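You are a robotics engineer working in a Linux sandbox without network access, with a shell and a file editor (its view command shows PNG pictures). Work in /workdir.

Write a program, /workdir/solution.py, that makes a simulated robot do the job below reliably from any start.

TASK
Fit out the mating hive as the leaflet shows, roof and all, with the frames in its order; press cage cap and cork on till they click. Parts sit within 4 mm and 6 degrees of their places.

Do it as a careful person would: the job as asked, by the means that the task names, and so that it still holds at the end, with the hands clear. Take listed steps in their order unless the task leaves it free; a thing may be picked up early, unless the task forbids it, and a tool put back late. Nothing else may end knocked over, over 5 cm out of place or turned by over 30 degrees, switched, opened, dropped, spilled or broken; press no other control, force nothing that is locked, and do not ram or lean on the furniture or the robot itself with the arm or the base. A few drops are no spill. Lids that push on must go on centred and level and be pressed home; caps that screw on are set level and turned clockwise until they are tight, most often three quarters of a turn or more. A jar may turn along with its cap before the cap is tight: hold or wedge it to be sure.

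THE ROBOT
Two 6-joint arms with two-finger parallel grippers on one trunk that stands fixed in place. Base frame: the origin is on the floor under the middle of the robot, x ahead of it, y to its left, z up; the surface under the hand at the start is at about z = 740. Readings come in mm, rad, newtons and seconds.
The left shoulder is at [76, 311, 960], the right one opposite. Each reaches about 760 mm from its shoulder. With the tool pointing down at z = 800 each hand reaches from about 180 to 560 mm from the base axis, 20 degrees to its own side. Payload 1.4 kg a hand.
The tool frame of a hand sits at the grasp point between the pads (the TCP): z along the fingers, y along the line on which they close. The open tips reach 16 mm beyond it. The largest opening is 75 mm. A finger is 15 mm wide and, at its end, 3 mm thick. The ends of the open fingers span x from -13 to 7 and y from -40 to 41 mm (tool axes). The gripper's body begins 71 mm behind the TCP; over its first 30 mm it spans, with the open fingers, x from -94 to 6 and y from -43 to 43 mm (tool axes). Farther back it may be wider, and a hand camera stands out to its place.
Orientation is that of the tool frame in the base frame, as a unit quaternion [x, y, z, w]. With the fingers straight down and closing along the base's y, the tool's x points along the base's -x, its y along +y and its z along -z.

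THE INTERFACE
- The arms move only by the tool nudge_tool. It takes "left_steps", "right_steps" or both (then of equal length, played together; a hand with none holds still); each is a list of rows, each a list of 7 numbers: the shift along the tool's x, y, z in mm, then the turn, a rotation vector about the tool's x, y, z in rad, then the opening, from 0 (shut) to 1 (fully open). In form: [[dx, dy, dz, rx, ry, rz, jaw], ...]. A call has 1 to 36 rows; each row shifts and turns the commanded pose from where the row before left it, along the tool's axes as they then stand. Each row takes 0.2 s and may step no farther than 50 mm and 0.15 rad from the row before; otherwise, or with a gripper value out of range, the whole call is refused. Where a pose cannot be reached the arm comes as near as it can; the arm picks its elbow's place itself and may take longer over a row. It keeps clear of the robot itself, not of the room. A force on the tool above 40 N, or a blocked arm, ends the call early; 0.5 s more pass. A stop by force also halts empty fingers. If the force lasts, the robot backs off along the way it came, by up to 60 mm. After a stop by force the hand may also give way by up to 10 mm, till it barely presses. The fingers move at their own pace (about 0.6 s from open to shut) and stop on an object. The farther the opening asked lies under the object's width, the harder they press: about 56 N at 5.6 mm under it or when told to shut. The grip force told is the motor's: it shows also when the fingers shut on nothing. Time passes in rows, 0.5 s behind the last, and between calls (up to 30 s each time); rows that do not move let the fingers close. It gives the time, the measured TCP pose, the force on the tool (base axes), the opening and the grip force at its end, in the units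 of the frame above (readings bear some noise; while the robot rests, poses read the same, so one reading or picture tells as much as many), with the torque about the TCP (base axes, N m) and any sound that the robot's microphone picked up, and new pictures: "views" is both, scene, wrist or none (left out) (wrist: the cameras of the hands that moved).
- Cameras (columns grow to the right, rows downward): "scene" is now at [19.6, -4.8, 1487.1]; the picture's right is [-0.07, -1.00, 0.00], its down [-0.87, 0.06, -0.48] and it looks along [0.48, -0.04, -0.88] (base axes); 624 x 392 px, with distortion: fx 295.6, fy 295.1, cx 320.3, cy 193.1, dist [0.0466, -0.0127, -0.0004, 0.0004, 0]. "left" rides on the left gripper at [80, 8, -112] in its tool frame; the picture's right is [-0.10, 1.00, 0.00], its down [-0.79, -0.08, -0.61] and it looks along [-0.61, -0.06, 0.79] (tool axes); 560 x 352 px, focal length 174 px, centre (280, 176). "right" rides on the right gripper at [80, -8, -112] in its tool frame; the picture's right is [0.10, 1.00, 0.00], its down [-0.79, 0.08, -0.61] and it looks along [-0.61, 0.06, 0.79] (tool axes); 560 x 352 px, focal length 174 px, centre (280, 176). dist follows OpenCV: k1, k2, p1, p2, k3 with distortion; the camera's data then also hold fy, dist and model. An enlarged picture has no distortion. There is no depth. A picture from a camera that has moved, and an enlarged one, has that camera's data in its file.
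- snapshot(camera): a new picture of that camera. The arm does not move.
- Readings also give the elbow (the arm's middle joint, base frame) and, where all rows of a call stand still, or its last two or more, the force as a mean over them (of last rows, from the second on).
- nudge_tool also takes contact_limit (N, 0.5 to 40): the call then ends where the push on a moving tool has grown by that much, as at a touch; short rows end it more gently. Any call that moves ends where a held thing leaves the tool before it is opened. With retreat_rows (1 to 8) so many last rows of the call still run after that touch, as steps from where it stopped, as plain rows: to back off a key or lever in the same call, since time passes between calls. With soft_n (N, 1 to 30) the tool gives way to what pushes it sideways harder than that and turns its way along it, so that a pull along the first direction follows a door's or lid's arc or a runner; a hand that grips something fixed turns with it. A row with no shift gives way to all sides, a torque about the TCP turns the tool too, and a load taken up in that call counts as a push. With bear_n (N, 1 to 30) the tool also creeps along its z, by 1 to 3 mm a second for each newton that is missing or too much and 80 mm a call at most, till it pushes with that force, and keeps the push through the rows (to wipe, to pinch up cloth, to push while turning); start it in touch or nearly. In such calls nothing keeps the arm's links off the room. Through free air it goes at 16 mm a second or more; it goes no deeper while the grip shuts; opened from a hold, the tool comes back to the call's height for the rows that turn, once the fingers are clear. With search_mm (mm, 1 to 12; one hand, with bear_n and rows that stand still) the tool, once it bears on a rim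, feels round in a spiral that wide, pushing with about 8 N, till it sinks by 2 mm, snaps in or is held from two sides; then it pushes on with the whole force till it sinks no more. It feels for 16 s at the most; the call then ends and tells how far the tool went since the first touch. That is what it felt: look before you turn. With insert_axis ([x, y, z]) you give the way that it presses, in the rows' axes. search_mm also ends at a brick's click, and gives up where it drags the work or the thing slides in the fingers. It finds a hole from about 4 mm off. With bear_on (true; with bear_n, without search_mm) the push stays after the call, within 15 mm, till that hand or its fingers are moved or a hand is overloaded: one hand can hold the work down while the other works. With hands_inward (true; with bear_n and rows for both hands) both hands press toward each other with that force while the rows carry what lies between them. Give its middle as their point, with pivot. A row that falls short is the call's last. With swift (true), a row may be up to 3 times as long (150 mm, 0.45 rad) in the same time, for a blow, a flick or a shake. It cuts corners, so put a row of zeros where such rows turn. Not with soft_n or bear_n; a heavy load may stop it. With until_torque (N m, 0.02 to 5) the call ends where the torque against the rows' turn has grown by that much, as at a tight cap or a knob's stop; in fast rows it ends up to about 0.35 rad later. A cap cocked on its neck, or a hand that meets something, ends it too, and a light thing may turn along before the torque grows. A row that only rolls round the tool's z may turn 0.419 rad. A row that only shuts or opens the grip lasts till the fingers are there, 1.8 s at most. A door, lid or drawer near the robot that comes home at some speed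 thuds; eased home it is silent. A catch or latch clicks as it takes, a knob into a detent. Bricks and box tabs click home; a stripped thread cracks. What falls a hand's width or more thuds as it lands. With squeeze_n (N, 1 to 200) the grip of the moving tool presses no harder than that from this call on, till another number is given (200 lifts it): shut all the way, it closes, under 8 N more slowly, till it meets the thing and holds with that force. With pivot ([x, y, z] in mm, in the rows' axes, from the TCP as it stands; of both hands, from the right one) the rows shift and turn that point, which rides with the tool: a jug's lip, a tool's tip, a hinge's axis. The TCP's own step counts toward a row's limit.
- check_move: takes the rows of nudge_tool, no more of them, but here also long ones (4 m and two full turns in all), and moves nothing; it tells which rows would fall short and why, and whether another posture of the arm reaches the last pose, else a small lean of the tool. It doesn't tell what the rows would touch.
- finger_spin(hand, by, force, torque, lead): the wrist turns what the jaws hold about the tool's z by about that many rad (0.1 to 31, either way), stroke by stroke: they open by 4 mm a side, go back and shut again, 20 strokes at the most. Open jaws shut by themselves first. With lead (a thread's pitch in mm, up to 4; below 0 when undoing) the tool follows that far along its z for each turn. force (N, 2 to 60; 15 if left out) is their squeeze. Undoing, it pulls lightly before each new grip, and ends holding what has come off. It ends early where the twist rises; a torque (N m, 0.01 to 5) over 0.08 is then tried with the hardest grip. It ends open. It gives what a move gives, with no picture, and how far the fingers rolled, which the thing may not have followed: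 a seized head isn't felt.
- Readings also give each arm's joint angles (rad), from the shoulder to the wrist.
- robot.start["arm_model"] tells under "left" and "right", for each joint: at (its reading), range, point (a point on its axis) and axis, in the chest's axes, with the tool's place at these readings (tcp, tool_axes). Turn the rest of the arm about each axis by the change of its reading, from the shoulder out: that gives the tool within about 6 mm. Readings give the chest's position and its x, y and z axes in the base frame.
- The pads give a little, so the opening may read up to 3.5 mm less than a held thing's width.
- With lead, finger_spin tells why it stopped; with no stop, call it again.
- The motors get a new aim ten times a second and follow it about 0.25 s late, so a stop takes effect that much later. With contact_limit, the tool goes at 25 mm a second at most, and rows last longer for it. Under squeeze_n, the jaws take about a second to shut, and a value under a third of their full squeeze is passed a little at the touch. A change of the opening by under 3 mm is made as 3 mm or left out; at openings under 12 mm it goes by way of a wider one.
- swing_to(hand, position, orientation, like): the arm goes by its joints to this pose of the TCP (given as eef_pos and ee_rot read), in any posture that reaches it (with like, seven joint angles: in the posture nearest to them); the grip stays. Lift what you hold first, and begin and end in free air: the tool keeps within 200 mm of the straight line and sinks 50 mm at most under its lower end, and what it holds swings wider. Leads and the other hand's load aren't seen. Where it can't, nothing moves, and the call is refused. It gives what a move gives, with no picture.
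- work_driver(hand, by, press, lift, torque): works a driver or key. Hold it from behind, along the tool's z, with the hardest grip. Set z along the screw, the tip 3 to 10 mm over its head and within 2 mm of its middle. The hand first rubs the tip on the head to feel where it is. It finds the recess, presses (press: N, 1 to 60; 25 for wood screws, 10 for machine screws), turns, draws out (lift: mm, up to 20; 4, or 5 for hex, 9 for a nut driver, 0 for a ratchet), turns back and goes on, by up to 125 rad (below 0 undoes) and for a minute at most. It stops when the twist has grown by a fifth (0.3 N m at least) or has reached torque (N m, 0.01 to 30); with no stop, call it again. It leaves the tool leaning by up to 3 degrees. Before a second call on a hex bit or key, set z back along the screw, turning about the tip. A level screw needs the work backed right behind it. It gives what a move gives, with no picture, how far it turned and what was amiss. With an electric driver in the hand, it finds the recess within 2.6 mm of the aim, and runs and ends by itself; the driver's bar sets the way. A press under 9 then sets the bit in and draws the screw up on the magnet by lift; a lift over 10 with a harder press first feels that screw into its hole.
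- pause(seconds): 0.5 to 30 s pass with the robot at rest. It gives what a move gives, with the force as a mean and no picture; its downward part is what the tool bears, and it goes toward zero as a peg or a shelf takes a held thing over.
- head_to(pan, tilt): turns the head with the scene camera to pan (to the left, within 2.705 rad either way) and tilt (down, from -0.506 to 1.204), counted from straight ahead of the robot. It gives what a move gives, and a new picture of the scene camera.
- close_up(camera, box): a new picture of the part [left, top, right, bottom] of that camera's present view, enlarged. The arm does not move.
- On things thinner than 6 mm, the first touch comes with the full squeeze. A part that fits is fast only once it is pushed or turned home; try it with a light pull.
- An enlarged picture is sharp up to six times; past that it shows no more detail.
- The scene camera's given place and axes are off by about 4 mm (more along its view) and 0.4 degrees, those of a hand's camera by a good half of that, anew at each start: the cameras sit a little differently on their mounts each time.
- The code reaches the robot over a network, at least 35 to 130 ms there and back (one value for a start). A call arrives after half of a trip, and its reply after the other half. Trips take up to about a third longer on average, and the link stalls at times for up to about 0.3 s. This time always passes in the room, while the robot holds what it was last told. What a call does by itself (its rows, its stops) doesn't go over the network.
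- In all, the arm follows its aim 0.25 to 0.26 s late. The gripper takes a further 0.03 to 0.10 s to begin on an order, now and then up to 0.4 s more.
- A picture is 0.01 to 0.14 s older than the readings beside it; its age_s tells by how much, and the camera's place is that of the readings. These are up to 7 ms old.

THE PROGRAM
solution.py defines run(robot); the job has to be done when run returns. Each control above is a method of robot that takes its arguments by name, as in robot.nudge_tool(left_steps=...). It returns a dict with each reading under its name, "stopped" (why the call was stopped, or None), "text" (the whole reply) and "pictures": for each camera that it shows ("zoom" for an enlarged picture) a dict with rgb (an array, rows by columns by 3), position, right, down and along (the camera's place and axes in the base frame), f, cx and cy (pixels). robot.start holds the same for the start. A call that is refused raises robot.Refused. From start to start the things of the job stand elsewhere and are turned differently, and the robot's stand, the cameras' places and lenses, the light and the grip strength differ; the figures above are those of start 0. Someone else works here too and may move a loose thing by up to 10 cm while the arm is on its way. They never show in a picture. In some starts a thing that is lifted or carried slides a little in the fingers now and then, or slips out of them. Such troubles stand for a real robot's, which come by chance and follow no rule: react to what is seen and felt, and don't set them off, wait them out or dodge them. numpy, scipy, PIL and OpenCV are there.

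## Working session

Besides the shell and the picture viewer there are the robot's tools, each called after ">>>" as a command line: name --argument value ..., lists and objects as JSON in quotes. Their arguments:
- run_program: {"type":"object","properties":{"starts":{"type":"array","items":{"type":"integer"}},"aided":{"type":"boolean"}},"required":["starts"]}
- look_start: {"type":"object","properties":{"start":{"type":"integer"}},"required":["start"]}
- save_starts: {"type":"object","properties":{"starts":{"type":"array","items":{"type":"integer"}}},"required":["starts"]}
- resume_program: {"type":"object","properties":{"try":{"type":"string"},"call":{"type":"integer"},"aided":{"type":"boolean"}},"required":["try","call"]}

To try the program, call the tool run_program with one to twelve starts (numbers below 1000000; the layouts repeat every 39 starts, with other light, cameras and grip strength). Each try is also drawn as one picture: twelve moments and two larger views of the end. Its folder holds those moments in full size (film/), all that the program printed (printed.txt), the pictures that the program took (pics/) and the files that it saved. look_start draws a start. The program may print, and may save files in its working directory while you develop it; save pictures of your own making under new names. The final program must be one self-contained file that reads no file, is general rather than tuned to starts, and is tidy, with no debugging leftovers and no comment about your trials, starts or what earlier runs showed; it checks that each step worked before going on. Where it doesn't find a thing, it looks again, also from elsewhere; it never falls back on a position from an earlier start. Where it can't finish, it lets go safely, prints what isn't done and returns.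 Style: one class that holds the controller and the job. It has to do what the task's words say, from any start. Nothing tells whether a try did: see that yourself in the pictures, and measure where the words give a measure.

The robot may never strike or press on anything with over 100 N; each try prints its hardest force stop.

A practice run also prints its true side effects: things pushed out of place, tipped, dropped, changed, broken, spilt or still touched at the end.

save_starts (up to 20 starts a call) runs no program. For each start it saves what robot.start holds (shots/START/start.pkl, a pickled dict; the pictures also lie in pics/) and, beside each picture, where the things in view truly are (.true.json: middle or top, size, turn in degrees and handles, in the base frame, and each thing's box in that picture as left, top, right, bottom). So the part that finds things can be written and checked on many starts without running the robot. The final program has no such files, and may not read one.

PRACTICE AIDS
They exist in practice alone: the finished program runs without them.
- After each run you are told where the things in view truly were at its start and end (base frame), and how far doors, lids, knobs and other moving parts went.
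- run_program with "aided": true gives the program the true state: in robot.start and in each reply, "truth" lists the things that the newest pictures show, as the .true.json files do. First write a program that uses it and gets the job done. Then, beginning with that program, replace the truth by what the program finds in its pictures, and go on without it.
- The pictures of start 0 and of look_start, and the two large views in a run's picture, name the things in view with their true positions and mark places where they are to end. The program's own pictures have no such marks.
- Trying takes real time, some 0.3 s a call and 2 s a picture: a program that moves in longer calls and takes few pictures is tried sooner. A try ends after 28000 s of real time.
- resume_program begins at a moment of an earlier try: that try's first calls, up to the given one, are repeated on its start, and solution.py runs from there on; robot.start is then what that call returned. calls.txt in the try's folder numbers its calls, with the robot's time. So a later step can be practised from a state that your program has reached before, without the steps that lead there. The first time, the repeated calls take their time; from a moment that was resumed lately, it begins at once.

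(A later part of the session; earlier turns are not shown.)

```bash
cd /workdir && cat src/78_job.py src/72_look.py
```

```text
    # ------------------------------------------------------------ the job

    def reserved(self):
        """The rack's own place, while it is away."""
        return [] if self.rack_home is None else [body("rack", self.rack_home, "place of the rack")]

    def best_stand(self, staying, kept_clear=()):
        things = self.things | {place.name: place for place in self.reserved()}
        return choose_stand(things, self.ground, staying, self.poor_stands, kept_clear)

    def stops_for(self, thing, kept_clear=(), rests=1):
        """Ways to set a thing down, in its first few rests, that leave the floor before the entrance free."""
        due = self.due()[0]
        apron = [body("apron", self.things["box"].at)] * (due in STEPS[:2] and (due.name != thing.name or bool(kept_clear)))
        return [way for rest in rests_of(thing.kind)[:rests]
                for way in free_stops(thing.kind, rest, self.obstacles(thing),
                                      [*apron, *self.reserved(), *kept_clear], self.ground)
                if mismatch(thing.kind, way[0], thing.at) > 25]

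    def open_ways(self, thing, ways, ignored):
        loose = [other for other in self.obstacles(thing, *ignored) if other.kind in CLEARING and not other.base]
        return [way for way in ways if gaps(carry_balls(way, filling(thing.kind)), loose).min() > 0]

    def plan(self, thing, goals, ignored=()):
        """The moves that take a thing to one of some ways, were some other things gone; None if there are none."""
        obstacles, upright = self.obstacles(thing, *ignored), thing.at[2, :3] @ rests_of(thing.kind)[0][2, :3] > 0.9
        return choose_moves(grasps_of(thing.kind), lifting_way(thing.kind, thing.at, obstacles),
                            self.open_ways(thing, goals, ignored), partial(self.stops_for, thing, rests=1 if upright else 4),
                            obstacles, self.ground)

    def plan_shoves(self, thing, goals, ignored=()):
        """Strokes that bring a thing to where a hand can take it, and then the moves to its goals; None if there are none."""
        grasps, obstacles = grasps_of(thing.kind), self.obstacles(thing, *ignored)
        goals = [way for way in self.open_ways(thing, goals, ignored) if len(goals) > 1 or best_hold(grasps, way, obstacles)]
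        if not goals or corners_of(thing)[:, 2].min() > TABLE + 3:
            return None
        priors = np.tile(np.where(np.isfinite(rough_costs(grasps, turned_about(thing))).any((0, 1)), DETOUR, np.inf), (2, 1))
        if len(goals) == 1:
            balls = carry_balls(goals[0][0] @ grasps.tools, hand_balls("left", grasps.widths + 9))
            suited = np.isfinite(rough_costs(grasps, goals)[0]) & (gaps(balls, obstacles).min(1) > 1)
            priors -= DETOUR * np.repeat(suited.reshape(2, -1, grasps.alike).any(2), grasps.alike, axis=1)
        with_rake = any(other.kind == "float" and not other.base for other in self.obstacles(thing))
        chains = ((chain, body(thing.kind, chain[-1].poses[-1], thing.name))
                  for chain in choose_shoves(thing, priors + grasps.costs, obstacles, self.ground, with_rake))
        for chain, shoved_thing in islice((pair for pair in chains if lifting_cost(pair[1], obstacles) < np.inf), 8):
            moves = self.plan(shoved_thing, goals, ignored)
            if moves:
                return chain + moves
        return None

    def move_to_stop(self, thing, move):
        self.set_down(self.take(thing, move), move.join, move.openings[1])

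    def clear_away(self, thing, kept_clear, staying):
        """Takes a loose thing a step toward a place where it is out of the way; tells whether it could."""
        if thing.kind == "box":
            stand = self.best_stand(staying, kept_clear)
            return len(stand.route) > 1 and self.move_box(stand, staying)
        if self.cleared.count(thing.name) > 12:
            return False
        self.cleared.append(thing.name)
        vacated = self.vacated.get(thing.name, [])
        for lanes in [vacated + kept_clear, kept_clear][not vacated:]:
            stops = self.stops_for(thing, lanes) or self.stops_for(thing, kept_clear[-2:])
            moves = self.plan(thing, stops)
            if moves:
                break
        if self.unblock(thing, stops, moves, staying):
            return True
        if moves:
            self.vacated[thing.name] = vacated + kept_clear
            self.move_to_stop(thing, moves[0])
        return bool(moves)

    def unblock(self, thing, goals, moves, staying):
        """If a thing's moves are poor or none, clears away what keeps the hand off it, or shoves it; tells whether it did."""
        limit = price(moves) - DETOUR - 3
        if limit < 4:
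            return False
        ends = np.array([[*middle_of(thing), 0], *[[*way[-1, :3, 3], 0] for way in goals if len(goals) == 1]])
        near = [other for other in self.obstacles(thing, *staying) if not other.base and gaps(ends, [other], 240.0).min() < 240]
        loose = sorted((other for other in near if other.kind in CLEARING), key=lambda other: -CLEARING[other.kind])
        boxes = [other for other in near if other.kind == "box"]

        def better_moves(*arguments):
            others = self.plan(*arguments)
            return others if price(others) < limit else None

        planners = [better_moves] if moves else [self.plan, self.plan_shoves]
        for ignored, planner in list(product([[], *filter(None, (loose, boxes and boxes + loose))], planners))[1:]:
            found = planner(thing, goals, ignored)
            if not found:
                continue
            aside = [other for other in ignored
                     if gaps(carry_balls(other.at, filling(other.kind)), lanes_of(thing, found)).min() > 5]
            for spared in [aside, *([other] for other in ignored)]:
                fewer = [other for other in ignored if not among(other, spared)]
                without = 0 < len(fewer) < len(ignored) and planner(thing, goals, fewer)
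                ignored, found = (fewer, without) if without else (ignored, found)
            if not ignored:
                self.shove(thing, found[0])
                return True
            if len(staying) < 3 and any(self.clear_away(other, lanes_of(thing, found), [*staying, thing])
                                        for other in ignored[::-1]):
                return True
        return not moves and len(staying) < 3 and self.slide_aside(thing, goals, loose, staying)

    def in_rack(self):
        racks = [thing for thing in self.obstacles() if thing.kind == "rack"]
        return [thing for rack in racks for thing in self.obstacles(rack)
                if (np.abs(carry(inverse(rack.at), middle_of(thing))[:2]) < (125, 55)).all()]

    @contextmanager
    def loaded_rack(self):
        """Lets what hangs in the rack count as a part of it for a while."""
        hanging = self.in_rack()
        for thing in hanging:
            thing.base = "rack"
        try:
            yield
        finally:
            for thing in hanging:
                thing.base = None

    def routes_for(self, thing, staying):
        away = thing.kind == "rack" and self.rack_home is not None
        with self.loaded_rack():
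            slides = slides_of(thing, self.obstacles() + self.reserved() * (not away), self.ground, staying)
        return routes_near(thing, self.rack_home if away else thing.at, slides)

    def slide(self, thing, berth, staying):
        """Clears one thing out of the way of the box or the rack, or else slides that along its route; tells whether it could."""
        if berth.blockers:
            lanes = [body(thing.kind, at) for at in berth.route]
            return any(self.clear_away(other, lanes, [*staying, thing]) for other in berth.blockers)
        if thing.kind == "rack" and self.rack_home is None:
            self.rack_home = thing.at
        with self.loaded_rack():
            self.drag(thing, smoothed(berth.route))
        return True

    def would_do(self, thing, goals, ignored, other, at):
        """Tells whether a thing could be got to its goals, were some things gone and another one elsewhere."""
        with self.loaded_rack():
            before = other.at
            self.shift(other, at)
            goals = [at @ inverse(before) @ way for way in goals] if other.kind == "box" and len(goals) == 1 else goals
            found = self.plan(thing, goals, ignored) or self.plan_shoves(thing, goals, ignored)
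            self.shift(other, before)
        return bool(found)

    def slide_aside(self, thing, goals, loose, staying):
        """Makes way for a hand where the rack or the open box keeps it off a thing; tells whether it did."""
        heavy = [self.things[name] for name in ("rack", "box")[:2 - bool(self.things["crown board"].base)] if name in self.things]
        heavy = [other for other in heavy if not among(other, staying) and not among(thing, self.in_rack())]
        for other, ignored in [(other, loose) for other in heavy] + [(one, [two, *loose]) for two, one in permutations(heavy, 2)]:
            trial = partial(self.would_do, thing, goals)
            if trial([other, *ignored], other, other.at) and not trial(ignored, other, other.at):
                for berth in islice(self.routes_for(other, [*staying, thing]), 70):
                    if trial(ignored, other, berth.route[-1]):
                        return self.slide(other, berth, [*staying, thing])
        return False

    def rack_is_back(self):
        return self.rack_home is None or off_place("rack", self.things["rack"].at, self.rack_home) < RACK_LEEWAY + 5

    def put_rack_back(self):
        """Takes the rack a step toward its place; tells whether there is no more to be done about it."""
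        if self.rack_is_back():
            return True
        rack, staying = self.things["rack"], [self.things["box"]]
        berth = next(self.routes_for(rack, staying), None)
        return (not berth or off_place("rack", berth.route[-1], self.rack_home) > RACK_LEEWAY
                or not self.slide(rack, berth, staying))

    def shut_in(self, stand):
        """The loose parts that a hand could hardly take when they are due, were the box at the end of its route."""
        fixed, hive = [thing for thing in self.obstacles() if thing.name not in PARTS], [body("box", stand.route[-1])]
        for part in STEPS:
            thing = self.things[part.name]
            if not thing.base and part.kind in CLEARING:
                if lifting_cost(thing, fixed + hive) > min(lifting_cost(thing, fixed) + 9,
                                                           99 if CLEARING[part.kind] < 20 else np.inf):
                    yield thing
            if part.name == "crown board":
                hive.append(body("roof", stand.route[-1] @ SEATS["roof"]))

    def move_box(self, stand, staying, fetched=()):
        """Clears one thing out of the box's way, or else slides the box along its route; tells whether it could."""
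        kept_clear = [body("box", at) for at in stand.route] + [body("apron", stand.route[-1])]
        for thing in [*fetched, *stand.blockers]:
            berth = [body("berth", stand.route[-1])] * among(thing, fetched)
            if self.clear_away(thing, berth + kept_clear, staying and [*staying, self.things["box"]]):
                return True
        if len(stand.route) > 1 and not stand.blockers:
            self.drag(self.things["box"], smoothed(stand.route))
            self.look_over(STEPS[:2])
            return True
        return False

    def place_box(self):
        """Turns and slides the box toward where the arms can work on it; tells whether it already stands there."""
        stuck = []
        while len(stuck) < 4:
            stand = self.best_stand(stuck)
            if self.move_box(stand, [], [] if stuck else list(self.shut_in(stand))):
                return False
            if not stand.blockers:
                break
            stuck += stand.blockers
        return True

    def fetch_shut_in(self):
        """Fetches one of the parts that the closed hive would shut in; tells whether none is left."""
        stand = Record(route=self.things["box"].at[None], blockers=[])
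        return not self.move_box(stand, [], list(self.shut_in(stand)))

    def provide(self):
        """While the float can still serve as a rake, brings the last parts to hand; tells whether they all are."""
        box = self.things["box"]
        for part in (part for part in STEPS if part.name in ("crown board", "roof")):
            thing, goals = self.things[part.name], [box.at @ part.way]
            loose = [other for other in self.obstacles(thing) if other.kind in CLEARING and not other.base]
            if not thing.base and not self.plan(thing, goals, loose) and self.unblock(thing, goals, None, [box]):
                return False
        return self.fetch_shut_in()

    def make_room(self, thing):
        """Where no hand can bring a part to its place, first has it looked for anew, then tries another stand for the box."""
        if thing.name in self.doubted and not self.things["crown board"].base:
            if lifting_cost(thing, self.obstacles(thing)) < np.inf:
                self.poor_stands.append(self.things["box"].at)
            if not self.place_box():
                return
        self.doubted.add(thing.name)
        self.forget(thing)
        raise RuntimeError(f"no hand can bring the {thing.name} to its place")

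    def fit_part(self, part):
        """Takes a part a step toward its seat; tells whether it is there."""
        if part.name in self.clicked and self.inspect(part):
            return True
        thing, base = self.things[part.name], self.things[part.base]
        seat, gate = base.at @ part.seat, min(part.gates)
        shift, turn = off_seat(part.kind, thing.at, seat)
        engaged = (np.linalg.norm(turn) < 22 * DEG and np.linalg.norm(np.cross(shift, part.outward)) < 13
                   and np.linalg.norm(shift) < part.depth + 8)
        if engaged:
            way, gates = way_home(part), {gate: part.gates[gate]}
            moves = choose_moves(grasps_of(part.kind), thing.at[None], [base.at @ way], list, self.obstacles(thing), self.ground)
        else:
            way, gates = part.way, part.gates
            moves = self.plan(thing, [base.at @ way])
        if not (engaged and moves) and self.unblock(thing, [base.at @ way], moves, [self.things["box"]]):
            return False
        if not moves:
            self.make_room(thing)
            return False
        if len(moves) > 1:
            self.move_to_stop(thing, moves[0])
            return False
        way = inverse(base.at) @ moves[0].join
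        arm = self.take(thing, moves[0])
        if not engaged:
            if is_small(thing) and self.stereo(arm, base.at @ way[max(gates)] @ inverse(arm.grip)) < 1.3 * FAIR_STEREO:
                self.show(arm, base.at @ way[-1] @ inverse(arm.grip), base)
            self.travel(arm, base.at @ way[-1] @ inverse(arm.grip))
< truncated lines 269-283 >
...(shift[:2]) < part.play and abs(turn[2]) * thing.shape.half[:2].max() < part.play + 0.5
        if part.push == CLICKING_PUSH:
            level, placed, shift = part.name in self.clicked, np.linalg.norm(shift) < 12, 0 * shift
        thing.base = part.base if level and placed else None
        if thing.base:
            self.shift(thing, seat @ pose(shift * [1, 1, 0], turn * Z))
        return bool(thing.base)

    def inspect(self, part, arm=None):
        """Looks at a part that has been put, in doubt also from elsewhere; tells whether it sits right."""
        thing, base = self.things[part.name], self.things[part.base]
        thing.base = None
        for again in (False, True):
            seat = nearest(part.kind, base.at @ part.seat, thing.at)
            haunts = [nearest(part.kind, at, seat) for at in base.at @ part.haunts]
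            focus, doubts = np.r_[corners_of(thing), around(seat, 30)], {"unsure": thing, "loose": True, "guesses": haunts}
            if again:
                points = carry(seat, thing.shape.edges[:, :2].mean(1))
                arm = self.face(points, np.ones(len(points)), self.arms.values())
                self.look(arm)
            if arm:
                shown = support(self.look(arm, focus, True, base if part.name == "crown board" else None, **doubts), thing)
            else:
                shown = support(self.interpret([self.head_view(np.r_[focus, corners_of(base)])], **doubts), thing)
            if (shown > 0.25 or again and part.name in self.clicked) and self.sits_right(part):
                return True
            if arm and shown > (0.2 if again else WELL_BORNE):
                return False
        self.forget(thing)
        raise RuntimeError(f"the {part.name} doesn't show at its place")

    def look_over(self, parts):
        """Inspects fitted parts once more, from the head; those that have shifted are due again."""
        for part in parts:
            if self.things[part.name].base:
                for arm in self.arms.values():
                    self.park(arm)
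                self.inspect(part)
        return True

    # ------------------------------------------------------------ looking

    def blind_balls(self):
        return np.concatenate([np.r_[carry_balls(tool_of(arm), hand_balls(hand, arm.opening)) + [0, 0, 0, 2],
                                     arm_balls(hand, arm.q + offsets_of(arm)) + [0, 0, 0, 12]]
                               for hand, arm in self.arms.items()])

    def hand_view(self, arm, focus=None):
        """A picture from a hand, enlarged around some points if they are given."""
        arm.lens.at = eye_of(arm)
        if focus is None:
            picture = self.order("snapshot", camera=arm.hand)["pictures"][arm.hand]
        else:
            picture = self.order("close_up", camera=arm.hand, box=box_around(arm.lens, focus, 1.5, 3.2))["pictures"]["zoom"]
        view = view_of(picture, eye_of(arm), self.blind_balls())
        view.table = arm.table = balance(view, arm.table)
        view.play, view.errors = eye_play(arm)
        return view

    def head_view(self, focus):
        """A picture from the head, enlarged around some points."""
        picture = self.order("close_up", camera="scene", box=box_around(self.head, focus, 2, 6))["pictures"]["zoom"]
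        view = view_of(picture, self.head.at, self.blind_balls())
        view.table = balance(view, self.head.table)
        view.play = freedoms(view.at, [3, 3, 2, 0.15 * DEG, 0.15 * DEG, 0.15 * DEG])
        return view

    def stereo(self, arm, tool):
        """How well (0 to 1) the head would tell the place of a hand's load along the sight of that hand's camera."""
        points = carry(tool @ arm.grip, arm.held.shape.edges[:, :2].mean(1))
        blind = np.r_[carry_balls(tool, hand_balls(arm.hand, arm.opening)),
                      arm_balls(arm.hand, solve(arm.hand, tool)[0]) + [0, 0, 0, 12]]
        share = visible(Record(**{**vars(self.head), "blind": blind}), self.obstacles(arm.held), points).mean()
        return share * np.linalg.norm(np.cross(unit(points.mean(0) - self.head.at[:3, 3]), tool[:3, :3] @ CAMERA_SIGHT))

    def show(self, arm, near, base):
        """Holds a load where the head sees it well, not far from a tool pose, and looks at it together with a base."""
        middle, marks = carry(near @ arm.grip, arm.held.shape.middle), carry(base.at, base.shape.edges[:, :2].mean(1))
        tools = (pose(middle + self.dice.uniform((-70, -70, 0), (70, 70, 90), (1500, 3)))
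                 @ spin(Z, self.dice.uniform(-1.8, 1.8, 1500)) @ pose(turn=0.3 * self.dice.normal(size=(1500, 3)))
                 @ pose(-middle) @ near)
        postures, room = solve(arm.hand, tools)

        def merit(k):
            shown = in_sight(Record(**{**vars(arm.lens), "at": tools[k] @ arm.mount}), marks).mean()
            detour = span(arm.hand, postures[k], solve(arm.hand, near)[0])
            return self.stereo(arm, tools[k]).clip(max=0.6) + 0.5 * min(shown, 0.8) - detour / 2500

        some = np.flatnonzero(room > 0.15)[:400]
        some = some[self.clearance(arm, postures[some]) > 22][:150] if len(some) else some
        if len(some):
            self.travel(arm, tools[max(some, key=merit)])
            self.sight(arm, base, with_head=True)

    def showing(self, views):
        """The things of which the views should show something, the sharpest first."""
        things, finest = [thing for thing in self.obstacles() if thing.kind != "leaflet"], {}
        marks = [carry(thing.at, thing.shape.edges[:, :2].mean(1)) for thing in things]
        points, owners = np.concatenate(marks), np.repeat(np.arange(len(things)), list(map(len, marks)))
        for view in views:
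            grain = np.linalg.norm(points - view.at[:3, 3], axis=1) / view.f
            for k in np.flatnonzero(visible(view, things, points) & (grain < 2.5)):
                finest[owners[k]] = min(finest.get(owners[k], np.inf), grain[k])
        return [things[number] for number in sorted(finest, key=finest.get)]

    def match(self, views, wanted, carrier, unsure, loose, width, depth):
        """Fits the views' cameras and the wanted things to each other; the first view is the carrier's.

        An unsure thing may have slid, and if loose it may also be tilted or raised. The carrier's load may have slid
        in the fingers, along its camera's sight by depth. width widens all that.
        What the views don't bear out stays as it was known.
        """
        held = carrier and carrier.held
        load = self.riders(held) if held else []
        play = [([view, *load * (view is views[0])], view.play) for view in views]
        for thing in wanted:
            radius, slides = np.linalg.norm(thing.shape.half), not thing.base or thing.kind == "crown board"
            if thing is held:
                along_sight = tool_of(carrier) @ frame_of((0, 0, 0), Y, CAMERA_SIGHT)
                twists = width * freedoms(along_sight, [2.5, 1.2, depth, 1.5 * DEG, 4 * DEG, 1.5 * DEG])
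            elif thing is unsure and loose:
                twists = in_the_air(thing, 2.5 * width, width * min(2.5 / radius, 0.06))[1]
            else:
                spread = (1 + 1.5 * slides) * width if thing is unsure else 0.4 + 0.4 * slides + slides * bool(thing.base)
                twists = on_table(thing, spread, spread / radius)[1]
            play.append((self.riders(thing), twists))
        before = [thing.at for thing in wanted]
        result = fit(views, self.obstacles(), wanted, play)
        for thing, at in zip(wanted, before):
            if support(result, thing) < 0.2 and not thing.base:
                self.shift(thing, at)
        return result

    def interpret(self, views, carrier=None, unsure=None, loose=False, guesses=(), depth=2.5):
        """Matches views in several ways, each from what was known, and keeps the best fit.

        guesses are other poses from which the unsure thing may have slid; they are given the benefit of the doubt.
        """
        chief = [thing for thing in (carrier and carrier.held, unsure) if thing]
        wanted = chief + [thing for thing in self.showing(views) if not among(thing, chief)][:8]
        members = [*views, *self.obstacles()]
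        known, best = [member.at for member in members], None
        for guess, width in (*[(guess, 1) for guess in guesses], (None, 1), (None, 3)):
            if width > 1 and best.merit > WELL_BORNE + 0.03:
                break
            for member, at in zip(members, known):
                member.at = at
            if guess is not None:
                self.shift(unsure, guess)
            if carrier:
                self.follow(carrier, carrier.first_grip)
            result = self.match(views, wanted, carrier, unsure, loose and guess is None, width, depth)
            result.merit = np.mean([support(result, thing) for thing in chief] or [support(result)]) + 0.04 * (guess is not None)
            if not best or result.merit > best.merit + 0.03:
                best, best.views, best.poses = result, views, [member.at for member in members]
        for member, at in zip(members, best.poses):
            member.at = at
        return best

    def has_slid(self, arm, views, shown):
        """Searches matched views for a load that shows poorly where it was grasped; tells whether it is held elsewhere."""
        held, known, tool = arm.held, arm.held.at, views[0].at @ inverse(eye_of(arm)) @ tool_of(arm)
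        play = [(self.riders(held), freedoms(tool, [4, 1.2, 4, 1.5 * DEG, 6 * DEG, 1.5 * DEG]))]
        best, grip = max(shown + 0.08, 0.4), None
        for slip in SLIPS if shown < WELL_BORNE + 0.03 else ():
            self.shift(held, tool @ slip @ arm.first_grip)
            borne = support(fit(views, self.obstacles(), [held], play), held)
            if borne > best:
                best, grip = borne, inverse(tool) @ held.at
        self.shift(held, known)
        if grip is not None:
            arm.first_grip = grip
        return grip is not None

    def look(self, arm, focus=None, with_head=False, beside=None, **doubts):
        """Takes a picture from a hand and learns from it where the hand, its load and the things around are; gives the fit.

        The head may add a picture of the load, the unsure thing and another beside them.
        """
        views = [self.hand_view(arm, focus)]
        if with_head:
            shown = [corners_of(thing) for thing in (arm.held, doubts.get("unsure"), beside) if thing]
            views.append(self.head_view(np.concatenate(shown)))
        gauged = arm.held and with_head and self.stereo(arm, tool_of(arm)) > FAIR_STEREO
        depth, places = 0.5 if arm.held and is_small(arm.held) and not gauged else 2.5, [view.at for view in views]
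        result = self.interpret(views, arm, depth=depth, **doubts)
        if gauged and self.has_slid(arm, views, support(result, arm.held)):
            for view, at in zip(views, places):
                view.at = at
            result = self.interpret(views, arm, depth=depth, **doubts)
        scenery = [thing for thing in self.obstacles(arm.held) if result.borne.get(thing.name, (0, 0))[1] > 25]
        if scenery and support(result, *scenery) < 0.22 and arm.calibrated:
            arm.doubt, arm.calibrated = arm.doubt + np.diag((0.45 * ERROR_SPREADS) ** 2), False
            return self.look(arm, focus, with_head, beside, **doubts)
        if support(result) > 0.2:
            errors, arm.calibrated = views[0].errors, True
            arm.error = arm.error + errors @ result.amounts[:6]
            arm.doubt = arm.doubt - 0.9 * errors @ (np.eye(6) - result.covariance[:6, :6]) @ errors.T
        if arm.held:
            if support(result, arm.held) > 0.25:
                arm.grip = inverse(tool_of(arm)) @ arm.held.at
            if mismatch(arm.held.kind, arm.grip, arm.first_grip) > 8 or gauged and support(result, arm.held) > 0.33:
                arm.first_grip = arm.grip
            self.follow(arm, arm.grip)
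        return result

    def sight(self, arm, thing, **options):
        """Looks at a thing that the hand is about to work on; it, or another one nearby, may have been moved meanwhile."""
        known = {other.name: other.at for other in self.obstacles()}
        result = self.look(arm, unsure=thing, loose=not thing.base and not lies_firmly(thing), **options)
        suspects = [self.things[name] for name, (share, count) in result.borne.items() if share < 0.15 and count > 100]
        suspects = [other for other in suspects if other.kind in MOVABLE and not other.base
                    and not among(other, [thing, arm.held])]
        if support(result, thing) < WELL_BORNE - 0.06 * bool(thing.base):
            suspects.append(self.foundation(thing))
        for suspect in suspects:
            views = [self.hand_view(arm, around(suspect.at, 130)), self.head_view(around(suspect.at, 170))]
            shown = max(self.refind(suspect, views, 125), support(result, thing) - 0.05)
            if suspect is thing and shown < 0.22 and proof(views, self.obstacles(), thing).share > 0.3 and thing.kind != "box":
                self.forget(thing)
                raise RuntimeError(f"the {thing.name} is gone")
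        for other in (thing, *suspects):
            if mismatch(other.kind, other.at, known[other.name]) > 22:
                raise RuntimeError(f"the {other.name} isn't where it was")

    def refind(self, thing, views, reach):
        """Searches views for a thing that has slid from its known place, or for its lid; gives how well it is then borne out."""
        top = [thing, *(rider for rider in self.riders(thing) if rider.kind in ("crown board", "roof"))][-1]
        others, centre = self.obstacles(thing), pose(middle_of(top) * [1, 1, 0])
        rest = spin(Z, -heading(top.at)) @ inverse(centre) @ top.at
        shown, known = proof(views, self.obstacles(), top), tried(views, others, top.kind, top.at, on_table, DEG)
        known = max(credit(shown), credit(known.proof) if known else 0)
        found = search(views, others, top.kind, [rest], centre[:2, 3], (reach, reach))
        if not found or credit(found.proof) < max(known + 0.08, 0.35 if shown.share > 0.25 else SURE + 0.05):
            return known
        turned_round = len(self.riders(thing)) > 1 and abs(heading(found.at @ inverse(top.at))) > np.pi / 2
        self.shift(thing, nearest(top.kind, found.at @ spin(Z, np.pi * turned_round), top.at) @ inverse(top.at) @ thing.at)
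        return credit(found.proof)

    def face(self, points, needs, arms):
        """Brings the best of some hands to where its camera shows the neediest points; gives that arm."""
        options = [choose_viewpoint(arm, points, needs, self.obstacles(), self.lost.values(), self.dice) for arm in arms]
        best = max(options, key=lambda option: option.merit)
        self.travel(best.arm, best.tool)
        return best.arm
```

```bash
cd /workdir && cat src/35_steps.py; cat tools/g11.py; ls tools; ls runs/041_start130
```

```text
# ---------------------------------------------------------------- the leaflet's steps

def step(name, base, place, way, gates, push=4, kind=None, sag=0, lag=5.5, play=4.5, guide=None, creeps=(0,), centred=False):
    """A part and its seat on a base.

    way lists offsets from the seat, from where the part is let go outward. At a gate, given by its number
    on the way, a point of the part is about to enter something: the base, or first a guide. An offset may also
    hold a turn (degrees) about that point. push (N) brings the part home. A part that stays behind its aim by
    more than lag has caught on something. It may seem to sit beside its seat by play, which is small for
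    the parts that nothing holds in place; those are also centred before they are let go. creeps tells how far out
    of its seat a part may be found later on.
    """
    rows, point = np.array([np.r_[row, np.zeros(6 - len(row))] for row in way]), gates[min(gates)]
    mouth, seat = rows[min(gates), :3], pose(place, sag * DEG * X)
    outward = np.sign(mouth) * (np.abs(mouth) == np.abs(mouth).max())
    return Record(name=name, kind=kind or name, base=base, seat=seat, haunts=pose(np.outer(creeps, outward)) @ seat,
                  way=pose(place + rows[:, :3] + point, rows[:, 3:] * DEG) @ pose(-point), gates=gates, guide=guide,
                  outward=outward, depth=np.abs(mouth).max(), push=push, lag=lag, play=play, centred=centred)


def upward(*heights):
    return np.outer(heights, Z)


def frame_step(name, x, **options):
    return step(name, "box", (x, 0, 37), upward(0, 18, 103, 116), {1: 84 * Z, 2: 0 * Z}, **options)


CLICKING_PUSH = 25
STEPS = [
    # Their slots are tight, so these two go in by one corner, which finds the slot's walls before they are squared.
    step("landing board", "box", (0, -80.5, 6.4),
         [(0, 0, 0), (0.5, -30, 0.7), (2.5, -37, 1.5, 0, 0, 4), (-2.5, -37.5, 5.5, -12, 0, 4), (-2.5, -37.5, -3, -12, 0, 4),
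          (-2.5, -48, -3, -12, 0, 4), (-2.5, -58, 0, -6, 0, 2), (0, -60, 24)], {5: 39.5 * Y + 9 * Z}, 5,
         sag=1.2, play=2.6, creeps=(0, 11, 22)),
    # The fingers that pick the guard up leave it leaning in the mouth of its guides; its handle takes it home.
    step("guard", "box", (0, -81, 26),
         [(0, 1.7, 27, 14, 0, 0), (0.5, 1.7, 30.5, 14, 0, 0), (3, 1.7, 35, 14, 9, 0), (-3.5, 1.7, 35.5, 14, 9, 0),
          (-3.5, 1.7, 48, 14, 9, 0), (-5, -10, 55, 14, 6, 0), (-5, -28, 63, 14, 3, 0)], {4: 0 * Z}, 10, lag=7.5),
    frame_step("foundation frame", -80.2),
    frame_step("brood frame", -45.8),
    frame_step("second brood frame", -9.3, kind="brood frame"),
    frame_step("honey frame", 25.1),
    frame_step("feeder", 74.2, play=3, centred=True),
    step("float", "box", (74.2, 0, 41), upward(8, 75, 97, 112), {1: 0 * Z, 2: 0 * Z}, 0, play=3.1, guide="feeder"),
    step("crown board", "box", (0, 0, 135), upward(0, 6, 25), {1: 0 * Z}, 0, play=2.4, centred=True),
    step("cage", "crown board", (*CAGE_SLOT, PLY - 56), upward(8, 63, 96), {1: 0 * Z}),
    step("cork", "crown board", (*CORK_HOLE, PLY - 8), upward(0, 15, 48), {1: 0 * Z}, CLICKING_PUSH, lag=6.3),
    step("cap", "cage", (0, 0, 65), upward(0, 15, 40), {1: 0 * Z}, CLICKING_PUSH, lag=6.3),
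    step("roof", "box", (0, 0, 127), upward(0, 15, 48, 64), {1: 0 * Z, 2: 0 * Z}, guide="crown board")]
SEATS = {part.name: part.seat for part in STEPS}
# What is looked over again after a step.
RECHECKS = {"float": STEPS[2:7], "crown board": STEPS[8:9], "cap": STEPS[8:9], "roof": STEPS[:2]}


def way_home(part):
    """The way of a part that has already passed its last gate."""
    return np.array([part.seat, *part.way[1:min(part.gates) + 1]])


def off_seat(kind, at, seat):
    """How a part lies off its seat, in the seat's axes: the shift of its middle, and its turn."""
    turns, middle = turn_of(inverse(seat @ likenesses(kind)) @ at), SHAPES[kind].middle
    best = np.linalg.norm(turns, axis=1).argmin()
    return carry(inverse(seat) @ at, middle) - middle, turns[best] * [1, 1, len(turns) < 3]


from rp import *
TR=[eval(l) for l in open('/workdir/runs/040_start247/printed.txt') if l.startswith("{'name")]
R='/workdir/runs/039_start247/pics/'; run='041_start247'; LL=looks(run); L=LL[278]
TRUE={'404':(2.6,-7.7,51.2),'411':(14.2,.25,52.3),'418':(7.8,.7,52.8)}
def go(seed,size,show=False):
    rng=np.random.default_rng(seed); m=Replay(run,L); arm=m.arms['left']; B={b.name:b for b in true_bodies([TR])}
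    B['second brood frame']=B.pop('brood frame 2')
    for n in m.things:
        if n in B and n!='guard': m.things[n].at=B[n].at
    p=load_pic(R+'397_zoom.png'); v=view_of(p,m.head.at); v.table=balance(v,TABLE_TONE); O=m.obstacles(arm.held)
    fit([v],O,[m.things[n] for n in ('box','float','roof','crown board','rack','landing board')],[([v],freedoms(v.at,[6,6,4,.3*DEG,.3*DEG,.3*DEG]))]); m.head=Record(**{**vars(m.head),'at':v.at})
    arm.doubt=arm.doubt+np.diag((0.2*ERROR_SPREADS)**2)
    arm.grip=arm.first_grip=pose(rng.normal(size=3)*size*[1,.2,1],rng.normal()*size*DEG*Y)@(pickle.load(open('/tmp/grip.pkl','rb')) if size<1 else LL[281]['post']['arms']['left']['grip'])
    out=[]
    for h,s in (('396_left','397'),('399_left','400'),('404_zoom','405'),('411_zoom','412'),('418_zoom','419')):
        m.pics=[load_pic(R+h+'.png'),load_pic(R+s+'_zoom.png')]
        note_posture(arm,solve('left',camera_pose(m.pics[0])@inverse(arm.mount))[0]); m.follow(arm,arm.grip)
        e0=tool_of(arm); g0=arm.grip; r=m.look(arm,None,True,unsure=m.things['box']); W=m.things; q=inverse(W['box'].at)@W['guard'].at
        print(seed,h,'tool',diff(e0,tool_of(arm))[:3].round(0),'grip',diff(pose(),inverse(arm.grip)@g0).round(0),'sup %.2f g %.2f b %.2f'%(support(r),support(r,W['guard']),support(r,W['box'])),'st %.2f'%m.stereo(arm,tool_of(arm)),(q[:3,3]-[0,-81,26]-TRUE.get(h[:3],0)).round(1),(turn_of(q)/DEG).round(0),'GRIP',inverse(arm.grip)[:3,3].round(1),(inverse(arm.grip)[0,2]/DEG).round(1))
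        if show:
            for v,p in zip(r.views,m.pics): out.append(draw(Record(**{**vars(v),'image':p['rgb'].astype(np.float32)}),list(W.values()),k=1.7))
    if show: mont([cv2.resize(out[k],None,fx=1,fy=1) for k in (1,3,8,9)],'/workdir/view/a.png',2)
if __name__=='__main__':
    for seed in range(int(sys.argv[1]),int(sys.argv[2])): go(seed,float(sys.argv[3]),len(sys.argv)>4); print()
a.py
all.sh
arm_ov.py
b1.py
bias.py
bundle.py
chk.py
cl.py
cover.py
d_.py
data.py
dbg.py
diag.py
ed.py
ev.sh
evt.py
far.py
fr.py
fr2.py
fr3.py
fr4.py
frm.py
g1.py
g10.py
g11.py
g2.py
g3.py
g4.py
g5.py
g9.py
gs.py
jl.py
lg.sh
lk.py
looks.py
meas.py
mock.py
mont.py
p1.py
p2.py
p3.py
pr.py
prof.py
rp.py
s1.py
shv.py
sig.py
st.py
stiff.py
sum.py
sum2.py
sur.py
t.py
t1.py
t10.py
t2.py
t3.py
t4.py
t5.py
t6.py
t7.py
t8.py
t9.py
tab.py
tab2.py
top.py
v1.py
wt.py
alltruth.pkl
calls.txt
data.pkl
film
film.png
leaf.png
log.txt
pics
printed.txt
solution.py
state0.pkl
state112.pkl
state130.pkl
state144.pkl
state171.pkl
state200.pkl
state232.pkl
state259.pkl
state288.pkl
state316.pkl
state43.pkl
state499.pkl
state540.pkl
state599.pkl
state630.pkl
state661.pkl
state77.pkl
state98.pkl
```

```bash
cd /workdir && sed -n 262,290p src/78_job.py; cat src/79_run.py; cat tools/rp.py; cat src/70_robot.py
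```

```text
            return False
        way = inverse(base.at) @ moves[0].join
        arm = self.take(thing, moves[0])
        if not engaged:
            if is_small(thing) and self.stereo(arm, base.at @ way[max(gates)] @ inverse(arm.grip)) < 1.3 * FAIR_STEREO:
                self.show(arm, base.at @ way[-1] @ inverse(arm.grip), base)
            self.travel(arm, base.at @ way[-1] @ inverse(arm.grip))
            self.sight(arm, base, with_head=True)
            self.glide(arm, base.at @ way[:max(gates):-1] @ inverse(arm.grip))
        self.insert(arm, part, way, gates, engaged and shift @ part.outward > 2.5)
        self.let_go(arm, moves[0].openings[1])
        if part.push == CLICKING_PUSH:
            self.click_home(arm, part)
        return self.inspect(part, arm)

    def sits_right(self, part):
        """Tells whether a part is on its seat, as far as it is known, and if so notes that it is fitted."""
        thing, seat = self.things[part.name], self.things[part.base].at @ part.seat
        shift, turn = off_seat(part.kind, thing.at, seat)
        shift -= min(shift @ part.outward, 0) * part.outward
        level = np.abs(carry(thing.at, thing.shape.hull)[:, 2] - carry(seat, thing.shape.hull)[:, 2]).max() < 4.5
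        placed = np.linalg.norm(shift[:2]) < part.play and abs(turn[2]) * thing.shape.half[:2].max() < part.play + 0.5
        if part.push == CLICKING_PUSH:
            level, placed, shift = part.name in self.clicked, np.linalg.norm(shift) < 12, 0 * shift
        thing.base = part.base if level and placed else None
        if thing.base:
            self.shift(thing, seat @ pose(shift * [1, 1, 0], turn * Z))
        return bool(thing.base)


    # ------------------------------------------------------------ getting out of trouble

    def way_down(self, arm):
        """The way back for a hand's load or, if that is no longer to be had, the handiest way to set it down."""
        def ease(way):
            postures, rooms = solve(arm.hand, way[[0, -1]] @ inverse(arm.grip))
            strain = np.abs(within_limits(postures - offsets_of(arm), 0.035) + offsets_of(arm) - postures).max()
            return min(100 * (rooms.min() - 2 * strain), self.clearance(arm, postures[1:])[0], 25)

        if ease(arm.origin.leave) > 2:
            return arm.origin.leave
        return max([arm.origin.leave, *self.stops_for(arm.held, rests=4)], key=lambda way: ease(way) + 5 * way[0, 2, 2])

    def free_hand(self, arm):
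        """Puts back what a hand still holds, or else opens it, and parks it."""
        if arm.parked:
            return
        self.relax(arm)
        if arm.held and arm.opening > max(arm.width - 4, 1.5) and len(arm.origin.leave) > 1:
            way, arm.way_out = arm.way_out, []
            if len(way):
                outer = way[np.linalg.norm((way - way[0])[:, :3, 3], axis=1) > np.linalg.norm((arm.held.at - way[0])[:3, 3])]
                self.glide(arm, np.r_[outer[:-1], way[-1:]] @ inverse(arm.grip), 8, no_loads, ROUGHLY)
            self.set_down(arm, self.way_down(arm), arm.origin.openings[0])
        else:
            if arm.held and len(arm.origin.leave) > 1:
                self.forget(arm.held)
            self.let_go(arm, max(arm.jaw, arm.opening + 10))
        self.park(arm)

    def persist(self, action):
        """Repeats an action till it tells that its aim is met, recovering from troubles; tells whether it was met."""
        troubles, shaken = 0, False
        for _ in range(40):
            try:
                if shaken:
                    for arm in self.arms.values():
                        self.free_hand(arm)
                    self.survey()
                    self.look_over([part for part in STEPS for due in self.due()[:1] if part.name in (due.base, due.guide)])
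                shaken, self.at_hand = False, None
                if action():
                    return True
            except TROUBLES as trouble:
                print(f"Trouble: {trouble}.")
                if self.at_hand:
                    shun(*self.at_hand)
                troubles, shaken, self.at_hand = troubles + 1, True, None
                if troubles > 7:
                    break
        return False

    def give_up(self):
        """Leaves both hands empty and clear, as far as that can be done."""
        for arm, _ in product(self.arms.values(), range(3)):
            try:
                self.free_hand(arm)
            except TROUBLES as trouble:
                print(f"Trouble: {trouble}.")

    def due(self):
        return [part for part in STEPS if part.name not in self.things or not self.things[part.name].base]

    def advance(self):
        """Takes the next part a step toward its seat; tells whether it is there."""
        for part in self.due()[:1]:
            ready = {"float": self.provide, "crown board": self.fetch_shut_in}.get(part.name, lambda: True)
            return ready() and self.fit_part(part) and self.look_over(RECHECKS.get(part.name, []))
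        return True

    def run(self):
        going = self.persist(self.survey) and self.persist(self.place_box)
        for _ in range(len(STEPS) + 8):
            self.persist(self.put_rack_back)
            going = going and self.persist(self.advance)
        self.give_up()
        if not self.rack_is_back():
            print("The rack isn't back in its place.")
        print("Not fitted: " + ", ".join(part.name for part in self.due()) + "." if self.due() else "The hive is fitted out.")


def run(robot):
    HiveFitter(robot).run()
"replay of recorded looks with the present code"
from lk import *
KIND={'hive box':'box','mouse guard':'guard','frame feeder':'feeder','feeder float':'float','queen cage':'cage','cage cap':'cap','feed cork':'cork','hive roof':'roof','frame rack':'rack'}
class Replay(HiveFitter):
    def __init__(s,run,L):
        super().__init__(Fake); S=L['pre']; s.things=things_of(S); s.ground,s.clicked,s.head=S['ground'],set(S['clicked']),S['head']
        for h,a in S['arms'].items(): vars(s.arms[h]).update({'jump':JUMP,**a,'lens':s.arms[h].lens,'held':a['held'] and s.things[a['held']]})
        s.pics=[pic_of(run,L['n']-len(L['views'])+1+k) for k in range(len(L['views']))]; s.L=L
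    def order(s,control,camera,**k): p=s.pics[camera=='scene']; return {'pictures':{'zoom':p,camera:p}}
    def go(s,**k):
        L=s.L; T=s.things
        return s.look(s.arms[L['hand']],None,len(s.pics)>1,unsure=T.get(L['unsure']),loose=bool(L['loose']),guesses=L['guesses'])
def true_of(L,th):
    c=[t for t in L['truth'] or [] if KIND.get(t['name'],t['name'])==th.kind]
    return min(c,key=lambda t:np.linalg.norm(t['centre']-middle_of(th))) if c else None
def rel_err(m,L,a,b):
    ta,tb=true_of(L,a),true_of(L,b)
    if ta and tb: return (middle_of(a)-ta['centre'])-(middle_of(b)-tb['centre']),np.arccos(a.at[2,2].clip(-1,1))/DEG-ta['tilt']
if __name__=='__main__':
    hive.SWELLING=float(os.environ.get('SW',hive.SWELLING)); kinds=sys.argv[1].split(','); E={}
    for run in sys.argv[2:]:
        for n,L in looks(run).items():
            held=L['hand'] and L['pre']['arms'][L['hand']]['held']
            if not held or not L['unsure'] or not any(k in held for k in kinds): continue
            m=Replay(run,L); r=m.go(); a,b=m.things[held],m.things[L['unsure']]; e=rel_err(m,L,a,b)
            if e is None: continue
            E.setdefault((run,a.kind),[]).append(np.r_[e[0],e[1],support(r,a),support(r,b)])
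            if os.environ.get('V'): print(run,n,held,'st%.2f'%m.stereo(m.arms[L['hand']],tool_of(m.arms[L['hand']])) if len(m.pics)>1 else '-',e[0].round(1),'%.0f'%e[1],'%.2f %.2f'%(support(r,a),support(r,b)))
    for k,v in E.items():
        v=np.array(v); print(k,len(v),'mean',v[:,:4].mean(0).round(1),'rms xy %.1f z %.1f tilt %.1f'%(np.sqrt((v[:,:2]**2).sum(1).mean()),np.sqrt((v[:,2]**2).mean()),np.sqrt((v[:,3]**2).mean())),'sup',v[:,4:].mean(0).round(2))
# ---------------------------------------------------------------- the controller and the job

PARKING = {hand: pose((130, 560 * side, 1000), (0, np.pi, 0)) for hand, side in SIDE.items()}
OVERVIEW = np.array([(300, 640, TABLE), (300, -660, TABLE), (190, 0, TABLE), (800, 0, TABLE + 90)])
TABLE_SPOTS = np.array(list(product(np.arange(230, 830, 25), np.arange(-575.0, 576, 25))))
LARGE = ("box", "roof", "crown board", "leaflet", "foundation frame", "honey frame", "brood frame", "second brood frame",
         "rack", "feeder", "parts block")
SMALL = ("cap", "cork", "landing board", "float", "cage", "guard")
FAIR_STEREO = 0.3
SLIPS = pose(list(product((-16, -8, 0, 8, 16), [0], (-6, 3, 12))))  # how a load may have slid between the pads
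DITHERS = np.array([(0, 0), (-1.6, 0.6), (1.2, -1.1), (-2, -1.3)])  # shifts of the aim along the camera's sight and across it
PARTS = ("box", *(part.name for part in STEPS))
MOVABLE = ("box", *CLEARING)
TROUBLES = (RuntimeError, LookupError, ValueError)  # a step has gone wrong, or a plan has nothing to choose from
KINDS = {name: name for name in LARGE + SMALL} | {part.name: part.kind for part in STEPS}


class HiveFitter:
    """Keeps track of the arms and of the things on the table, and fits out the hive.

    A move that goes wrong raises RuntimeError; the job then frees its hands, looks again and plans anew.
    """

    def __init__(self, robot):
        self.robot = robot
        self.arms = {hand: new_arm(hand, robot.start) for hand in HANDS}
        self.head = None
        self.things = {}
        self.lost = {}
        self.ground = None
        self.at_hand = None
        self.cleared = []
        self.doubted = set()
        self.vacated = {}
        self.poor_stands = []
        self.rack_home = None
        self.clicked = set()
        self.heard = ""
        self.dice = np.random.default_rng(0)
        grasps_of.cache_clear()
        strokes_of.cache_clear()

    def obstacles(self, *but):
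        """The known things but for some, and what has been fitted on those."""
        names = {rider.name for thing in but if thing for rider in self.riders(thing)}
        return [thing for thing in self.things.values() if thing.name not in names]

    def riders(self, base):
        """A thing and all that has been fitted on it."""
        return [base] + [rider for thing in self.things.values() if thing.base == base.name for rider in self.riders(thing)]

    def foundation(self, thing):
        """The thing itself or, if it is fitted, the loose thing that bears it."""
        return self.foundation(self.things[thing.base]) if thing.base else thing

    def shift(self, thing, at):
        change = at @ inverse(thing.at)
        for rider in self.riders(thing):
            rider.at = change @ rider.at

    def follow(self, arm, grip):
        if arm.held:
            self.shift(arm.held, tool_of(arm) @ grip)

    def forget(self, thing):
        """Drops what was known of a thing; the arms keep off the place where it was last till it is found."""
        for rider in self.riders(thing):
            del self.things[rider.name]
            self.lost[rider.name] = heap_of(rider, self.obstacles())
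            self.clicked.discard(rider.name)

    # ------------------------------------------------------------ moving

    def order(self, control, **arguments):
        """Calls one of the robot's controls and takes in the readings."""
        try:
            reply = getattr(self.robot, control)(**arguments)
        except self.robot.Refused as refusal:
            raise RuntimeError(f"{control} was refused: {refusal}") from refusal
        for hand, arm in self.arms.items():
            if hand + "_opening" in reply:
                note_posture(arm, joints_of(reply, hand))
                arm.opening = reply[hand + "_opening"]
                self.follow(arm, arm.grip)
        self.heard += "".join(line for line in reply.get("text", "").splitlines() if line.startswith("heard"))
        return reply

    def swing(self, arm, aim):
        at = forward(arm.hand, aim)
        self.order("swing_to", hand=arm.hand, position=at[:3, 3].tolist(),
                   orientation=Rotation.from_matrix(at[:3, :3]).as_quat().tolist())
        arm.aim = aim

    def relax(self, arm):
        """Sets an arm's aim to where it is, so that it presses on nothing."""
        self.swing(arm, within_limits(arm.q + arm.sag))

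    def nudge(self, arm, aims, **options):
        aims = within_limits(aims)
        rows = rows_through(forward(arm.hand, np.r_[[arm.aim], aims]), arm.jaw)
        arm.aim, arm.parked = aims[-1], False
        for first in range(0, len(rows), 36):
            reply = self.order("nudge_tool", **{arm.hand + "_steps": rows[first:first + 36]}, **options)
            if reply["stopped"] or "out of reach" in reply["text"]:
                arm.aim = arm.q
                self.relax(arm)
                raise RuntimeError(f"the {arm.hand} arm was {reply['stopped'] or 'short of its aim'}")

    def drive(self, arm, path, speed, loads=None):
        """Leads an arm along postures. loads gives the wrenches for tool poses in touch; in free air it learns its lag."""
        start = arm.q
        path = paced(arm.hand, np.r_[[start], path - offsets_of(arm)], speed)
        aims, senses = aims_for(arm, path)
        if loads:
            path = np.r_[[start], path] + offsets_of(arm)
            aims += [give(arm.hand, q, wrench) for q, wrench in zip(path, loads(forward(arm.hand, path)))]
        self.nudge(arm, aims)
        if not loads:
            if span(arm.hand, arm.q, path[-1]) > 45 + 35 * bool(arm.held):
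                self.relax(arm)
                raise RuntimeError(f"the {arm.hand} arm is held back")
            lag = (arm.aim - arm.q - arm.sag - senses * arm.slack) * (senses * (arm.q - start) > 0.03)
            arm.slack = (arm.slack + 0.1 * senses * lag).clip(0.5 * SLACK, 2 * SLACK)
            arm.sag = arm.sag + (0.5 if arm.held else 0.1) * lag

    def glide(self, arm, poses, speed=12, loads=None, leeway=EXACTLY):
        """Leads the tool in straight lines through poses."""
        corners = [tool_of(arm), *poses]
        line = np.concatenate([between(a, b, np.linspace(0, 1, 7)[1:]) for a, b in zip(corners, corners[1:])])
        self.drive(arm, postures_for(arm, line, leeway), speed, loads)

    def settle(self, arm, goal, point, weights, within, tries=5):
        """Corrects the arm till a point on the tool is where the goal would put it."""
        for _ in range(tries):
            start, mend = arm.q, correction(arm, goal, point, weights)
            if mend.miss < within:
                return
            self.nudge(arm, [(arm.aim + mend.aim) / 2, mend.aim])
            moved = (arm.q - start) * np.sign(mend.turns)
            arm.jump = np.where(moved > 0.001, np.maximum(JUMP, (arm.jump + moved - np.abs(mend.turns)) / 2), arm.jump)

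    def clearance(self, arm, postures):
        """How far an arm and its load would stay, in each of some postures, from all that they must keep off."""
        own, tools = hand_balls(arm.hand, max(arm.opening, arm.jaw)), forward(arm.hand, postures)
        as_read = off_robot(carry_balls(forward(arm.hand, postures - offsets_of(arm)), own))
        if arm.held:
            own = np.r_[own, carry_balls(arm.grip, filling(arm.held.kind))]
        balls = np.concatenate([carry_balls(tools, own), arm_balls(arm.hand, postures)[..., 3:, :]], -2)
        margins = [gaps(balls, [*self.obstacles(arm.held), *self.lost.values()]).min(-1), over_table(balls),
                   off_robot(balls), as_read, (780 - np.abs(balls[..., 1]) - balls[..., 3]).min(-1)]
        if arm.held:
            margins.append(-10 - off_table(carry(tools @ arm.grip, [arm.held.shape.middle]), self.ground))
        return np.min(margins, axis=0)

    def travel(self, arm, goal, opening=None):
        """Takes the tool through free air to a pose, the other arm out of its way."""
        if goal is not PARKING[arm.hand]:
            self.park(self.arms[OTHER[arm.hand]])
        arm.jaw = arm.jaw if opening is None else min(opening, FULL_OPENING)
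        end, clearance = postures_for(arm, goal[None], ROUGHLY)[0], partial(self.clearance, arm)
        for _ in range(3):
            path = find_path(arm.hand, arm.q + offsets_of(arm), end, clearance, self.dice)
            if path is not None:
                return self.thread(arm, np.concatenate([np.linspace(a, b, 13)[1:] for a, b in zip(path, path[1:])]))
            if not self.edge_away(arm):
                break
        raise RuntimeError(f"the {arm.hand} arm finds no way")

    def thread(self, arm, path):
        """Leads an arm along a path; before a narrow end it looks where it truly is, and slows down."""
        margins, speed = self.clearance(arm, path), 26 if arm.held else 34
        roomy = np.flatnonzero(margins > 18)
        if margins[-1] < 10 and len(roomy):
            self.drive(arm, path[:roomy[-1] + 1], speed)
            self.look(arm)
            path, speed = path[roomy[-1] + 1:], 12
        self.drive(arm, path, speed)

    def edge_away(self, arm):
        """Moves an arm a little, to where it has more room; tells whether there is such a place."""
        start = arm.q + offsets_of(arm)
        nearby = within_limits(arm.q + 0.05 * self.dice.normal(size=(500, 6)), 0.05) + offsets_of(arm)
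        margins = self.clearance(arm, np.linspace(start, nearby, 4))
        best = margins.sum(0).argmax()
        if margins[-1, best] < margins[0, best] + 2:
            return False
        self.drive(arm, nearby[[best]], 6, no_loads)
        return True

    def park(self, arm):
        if not arm.parked:
            self.travel(arm, PARKING[arm.hand])
            arm.parked = True

    def set_jaws(self, arm, opening):
        arm.jaw = min(opening, FULL_OPENING)
        self.nudge(arm, [arm.aim] * 2)
```

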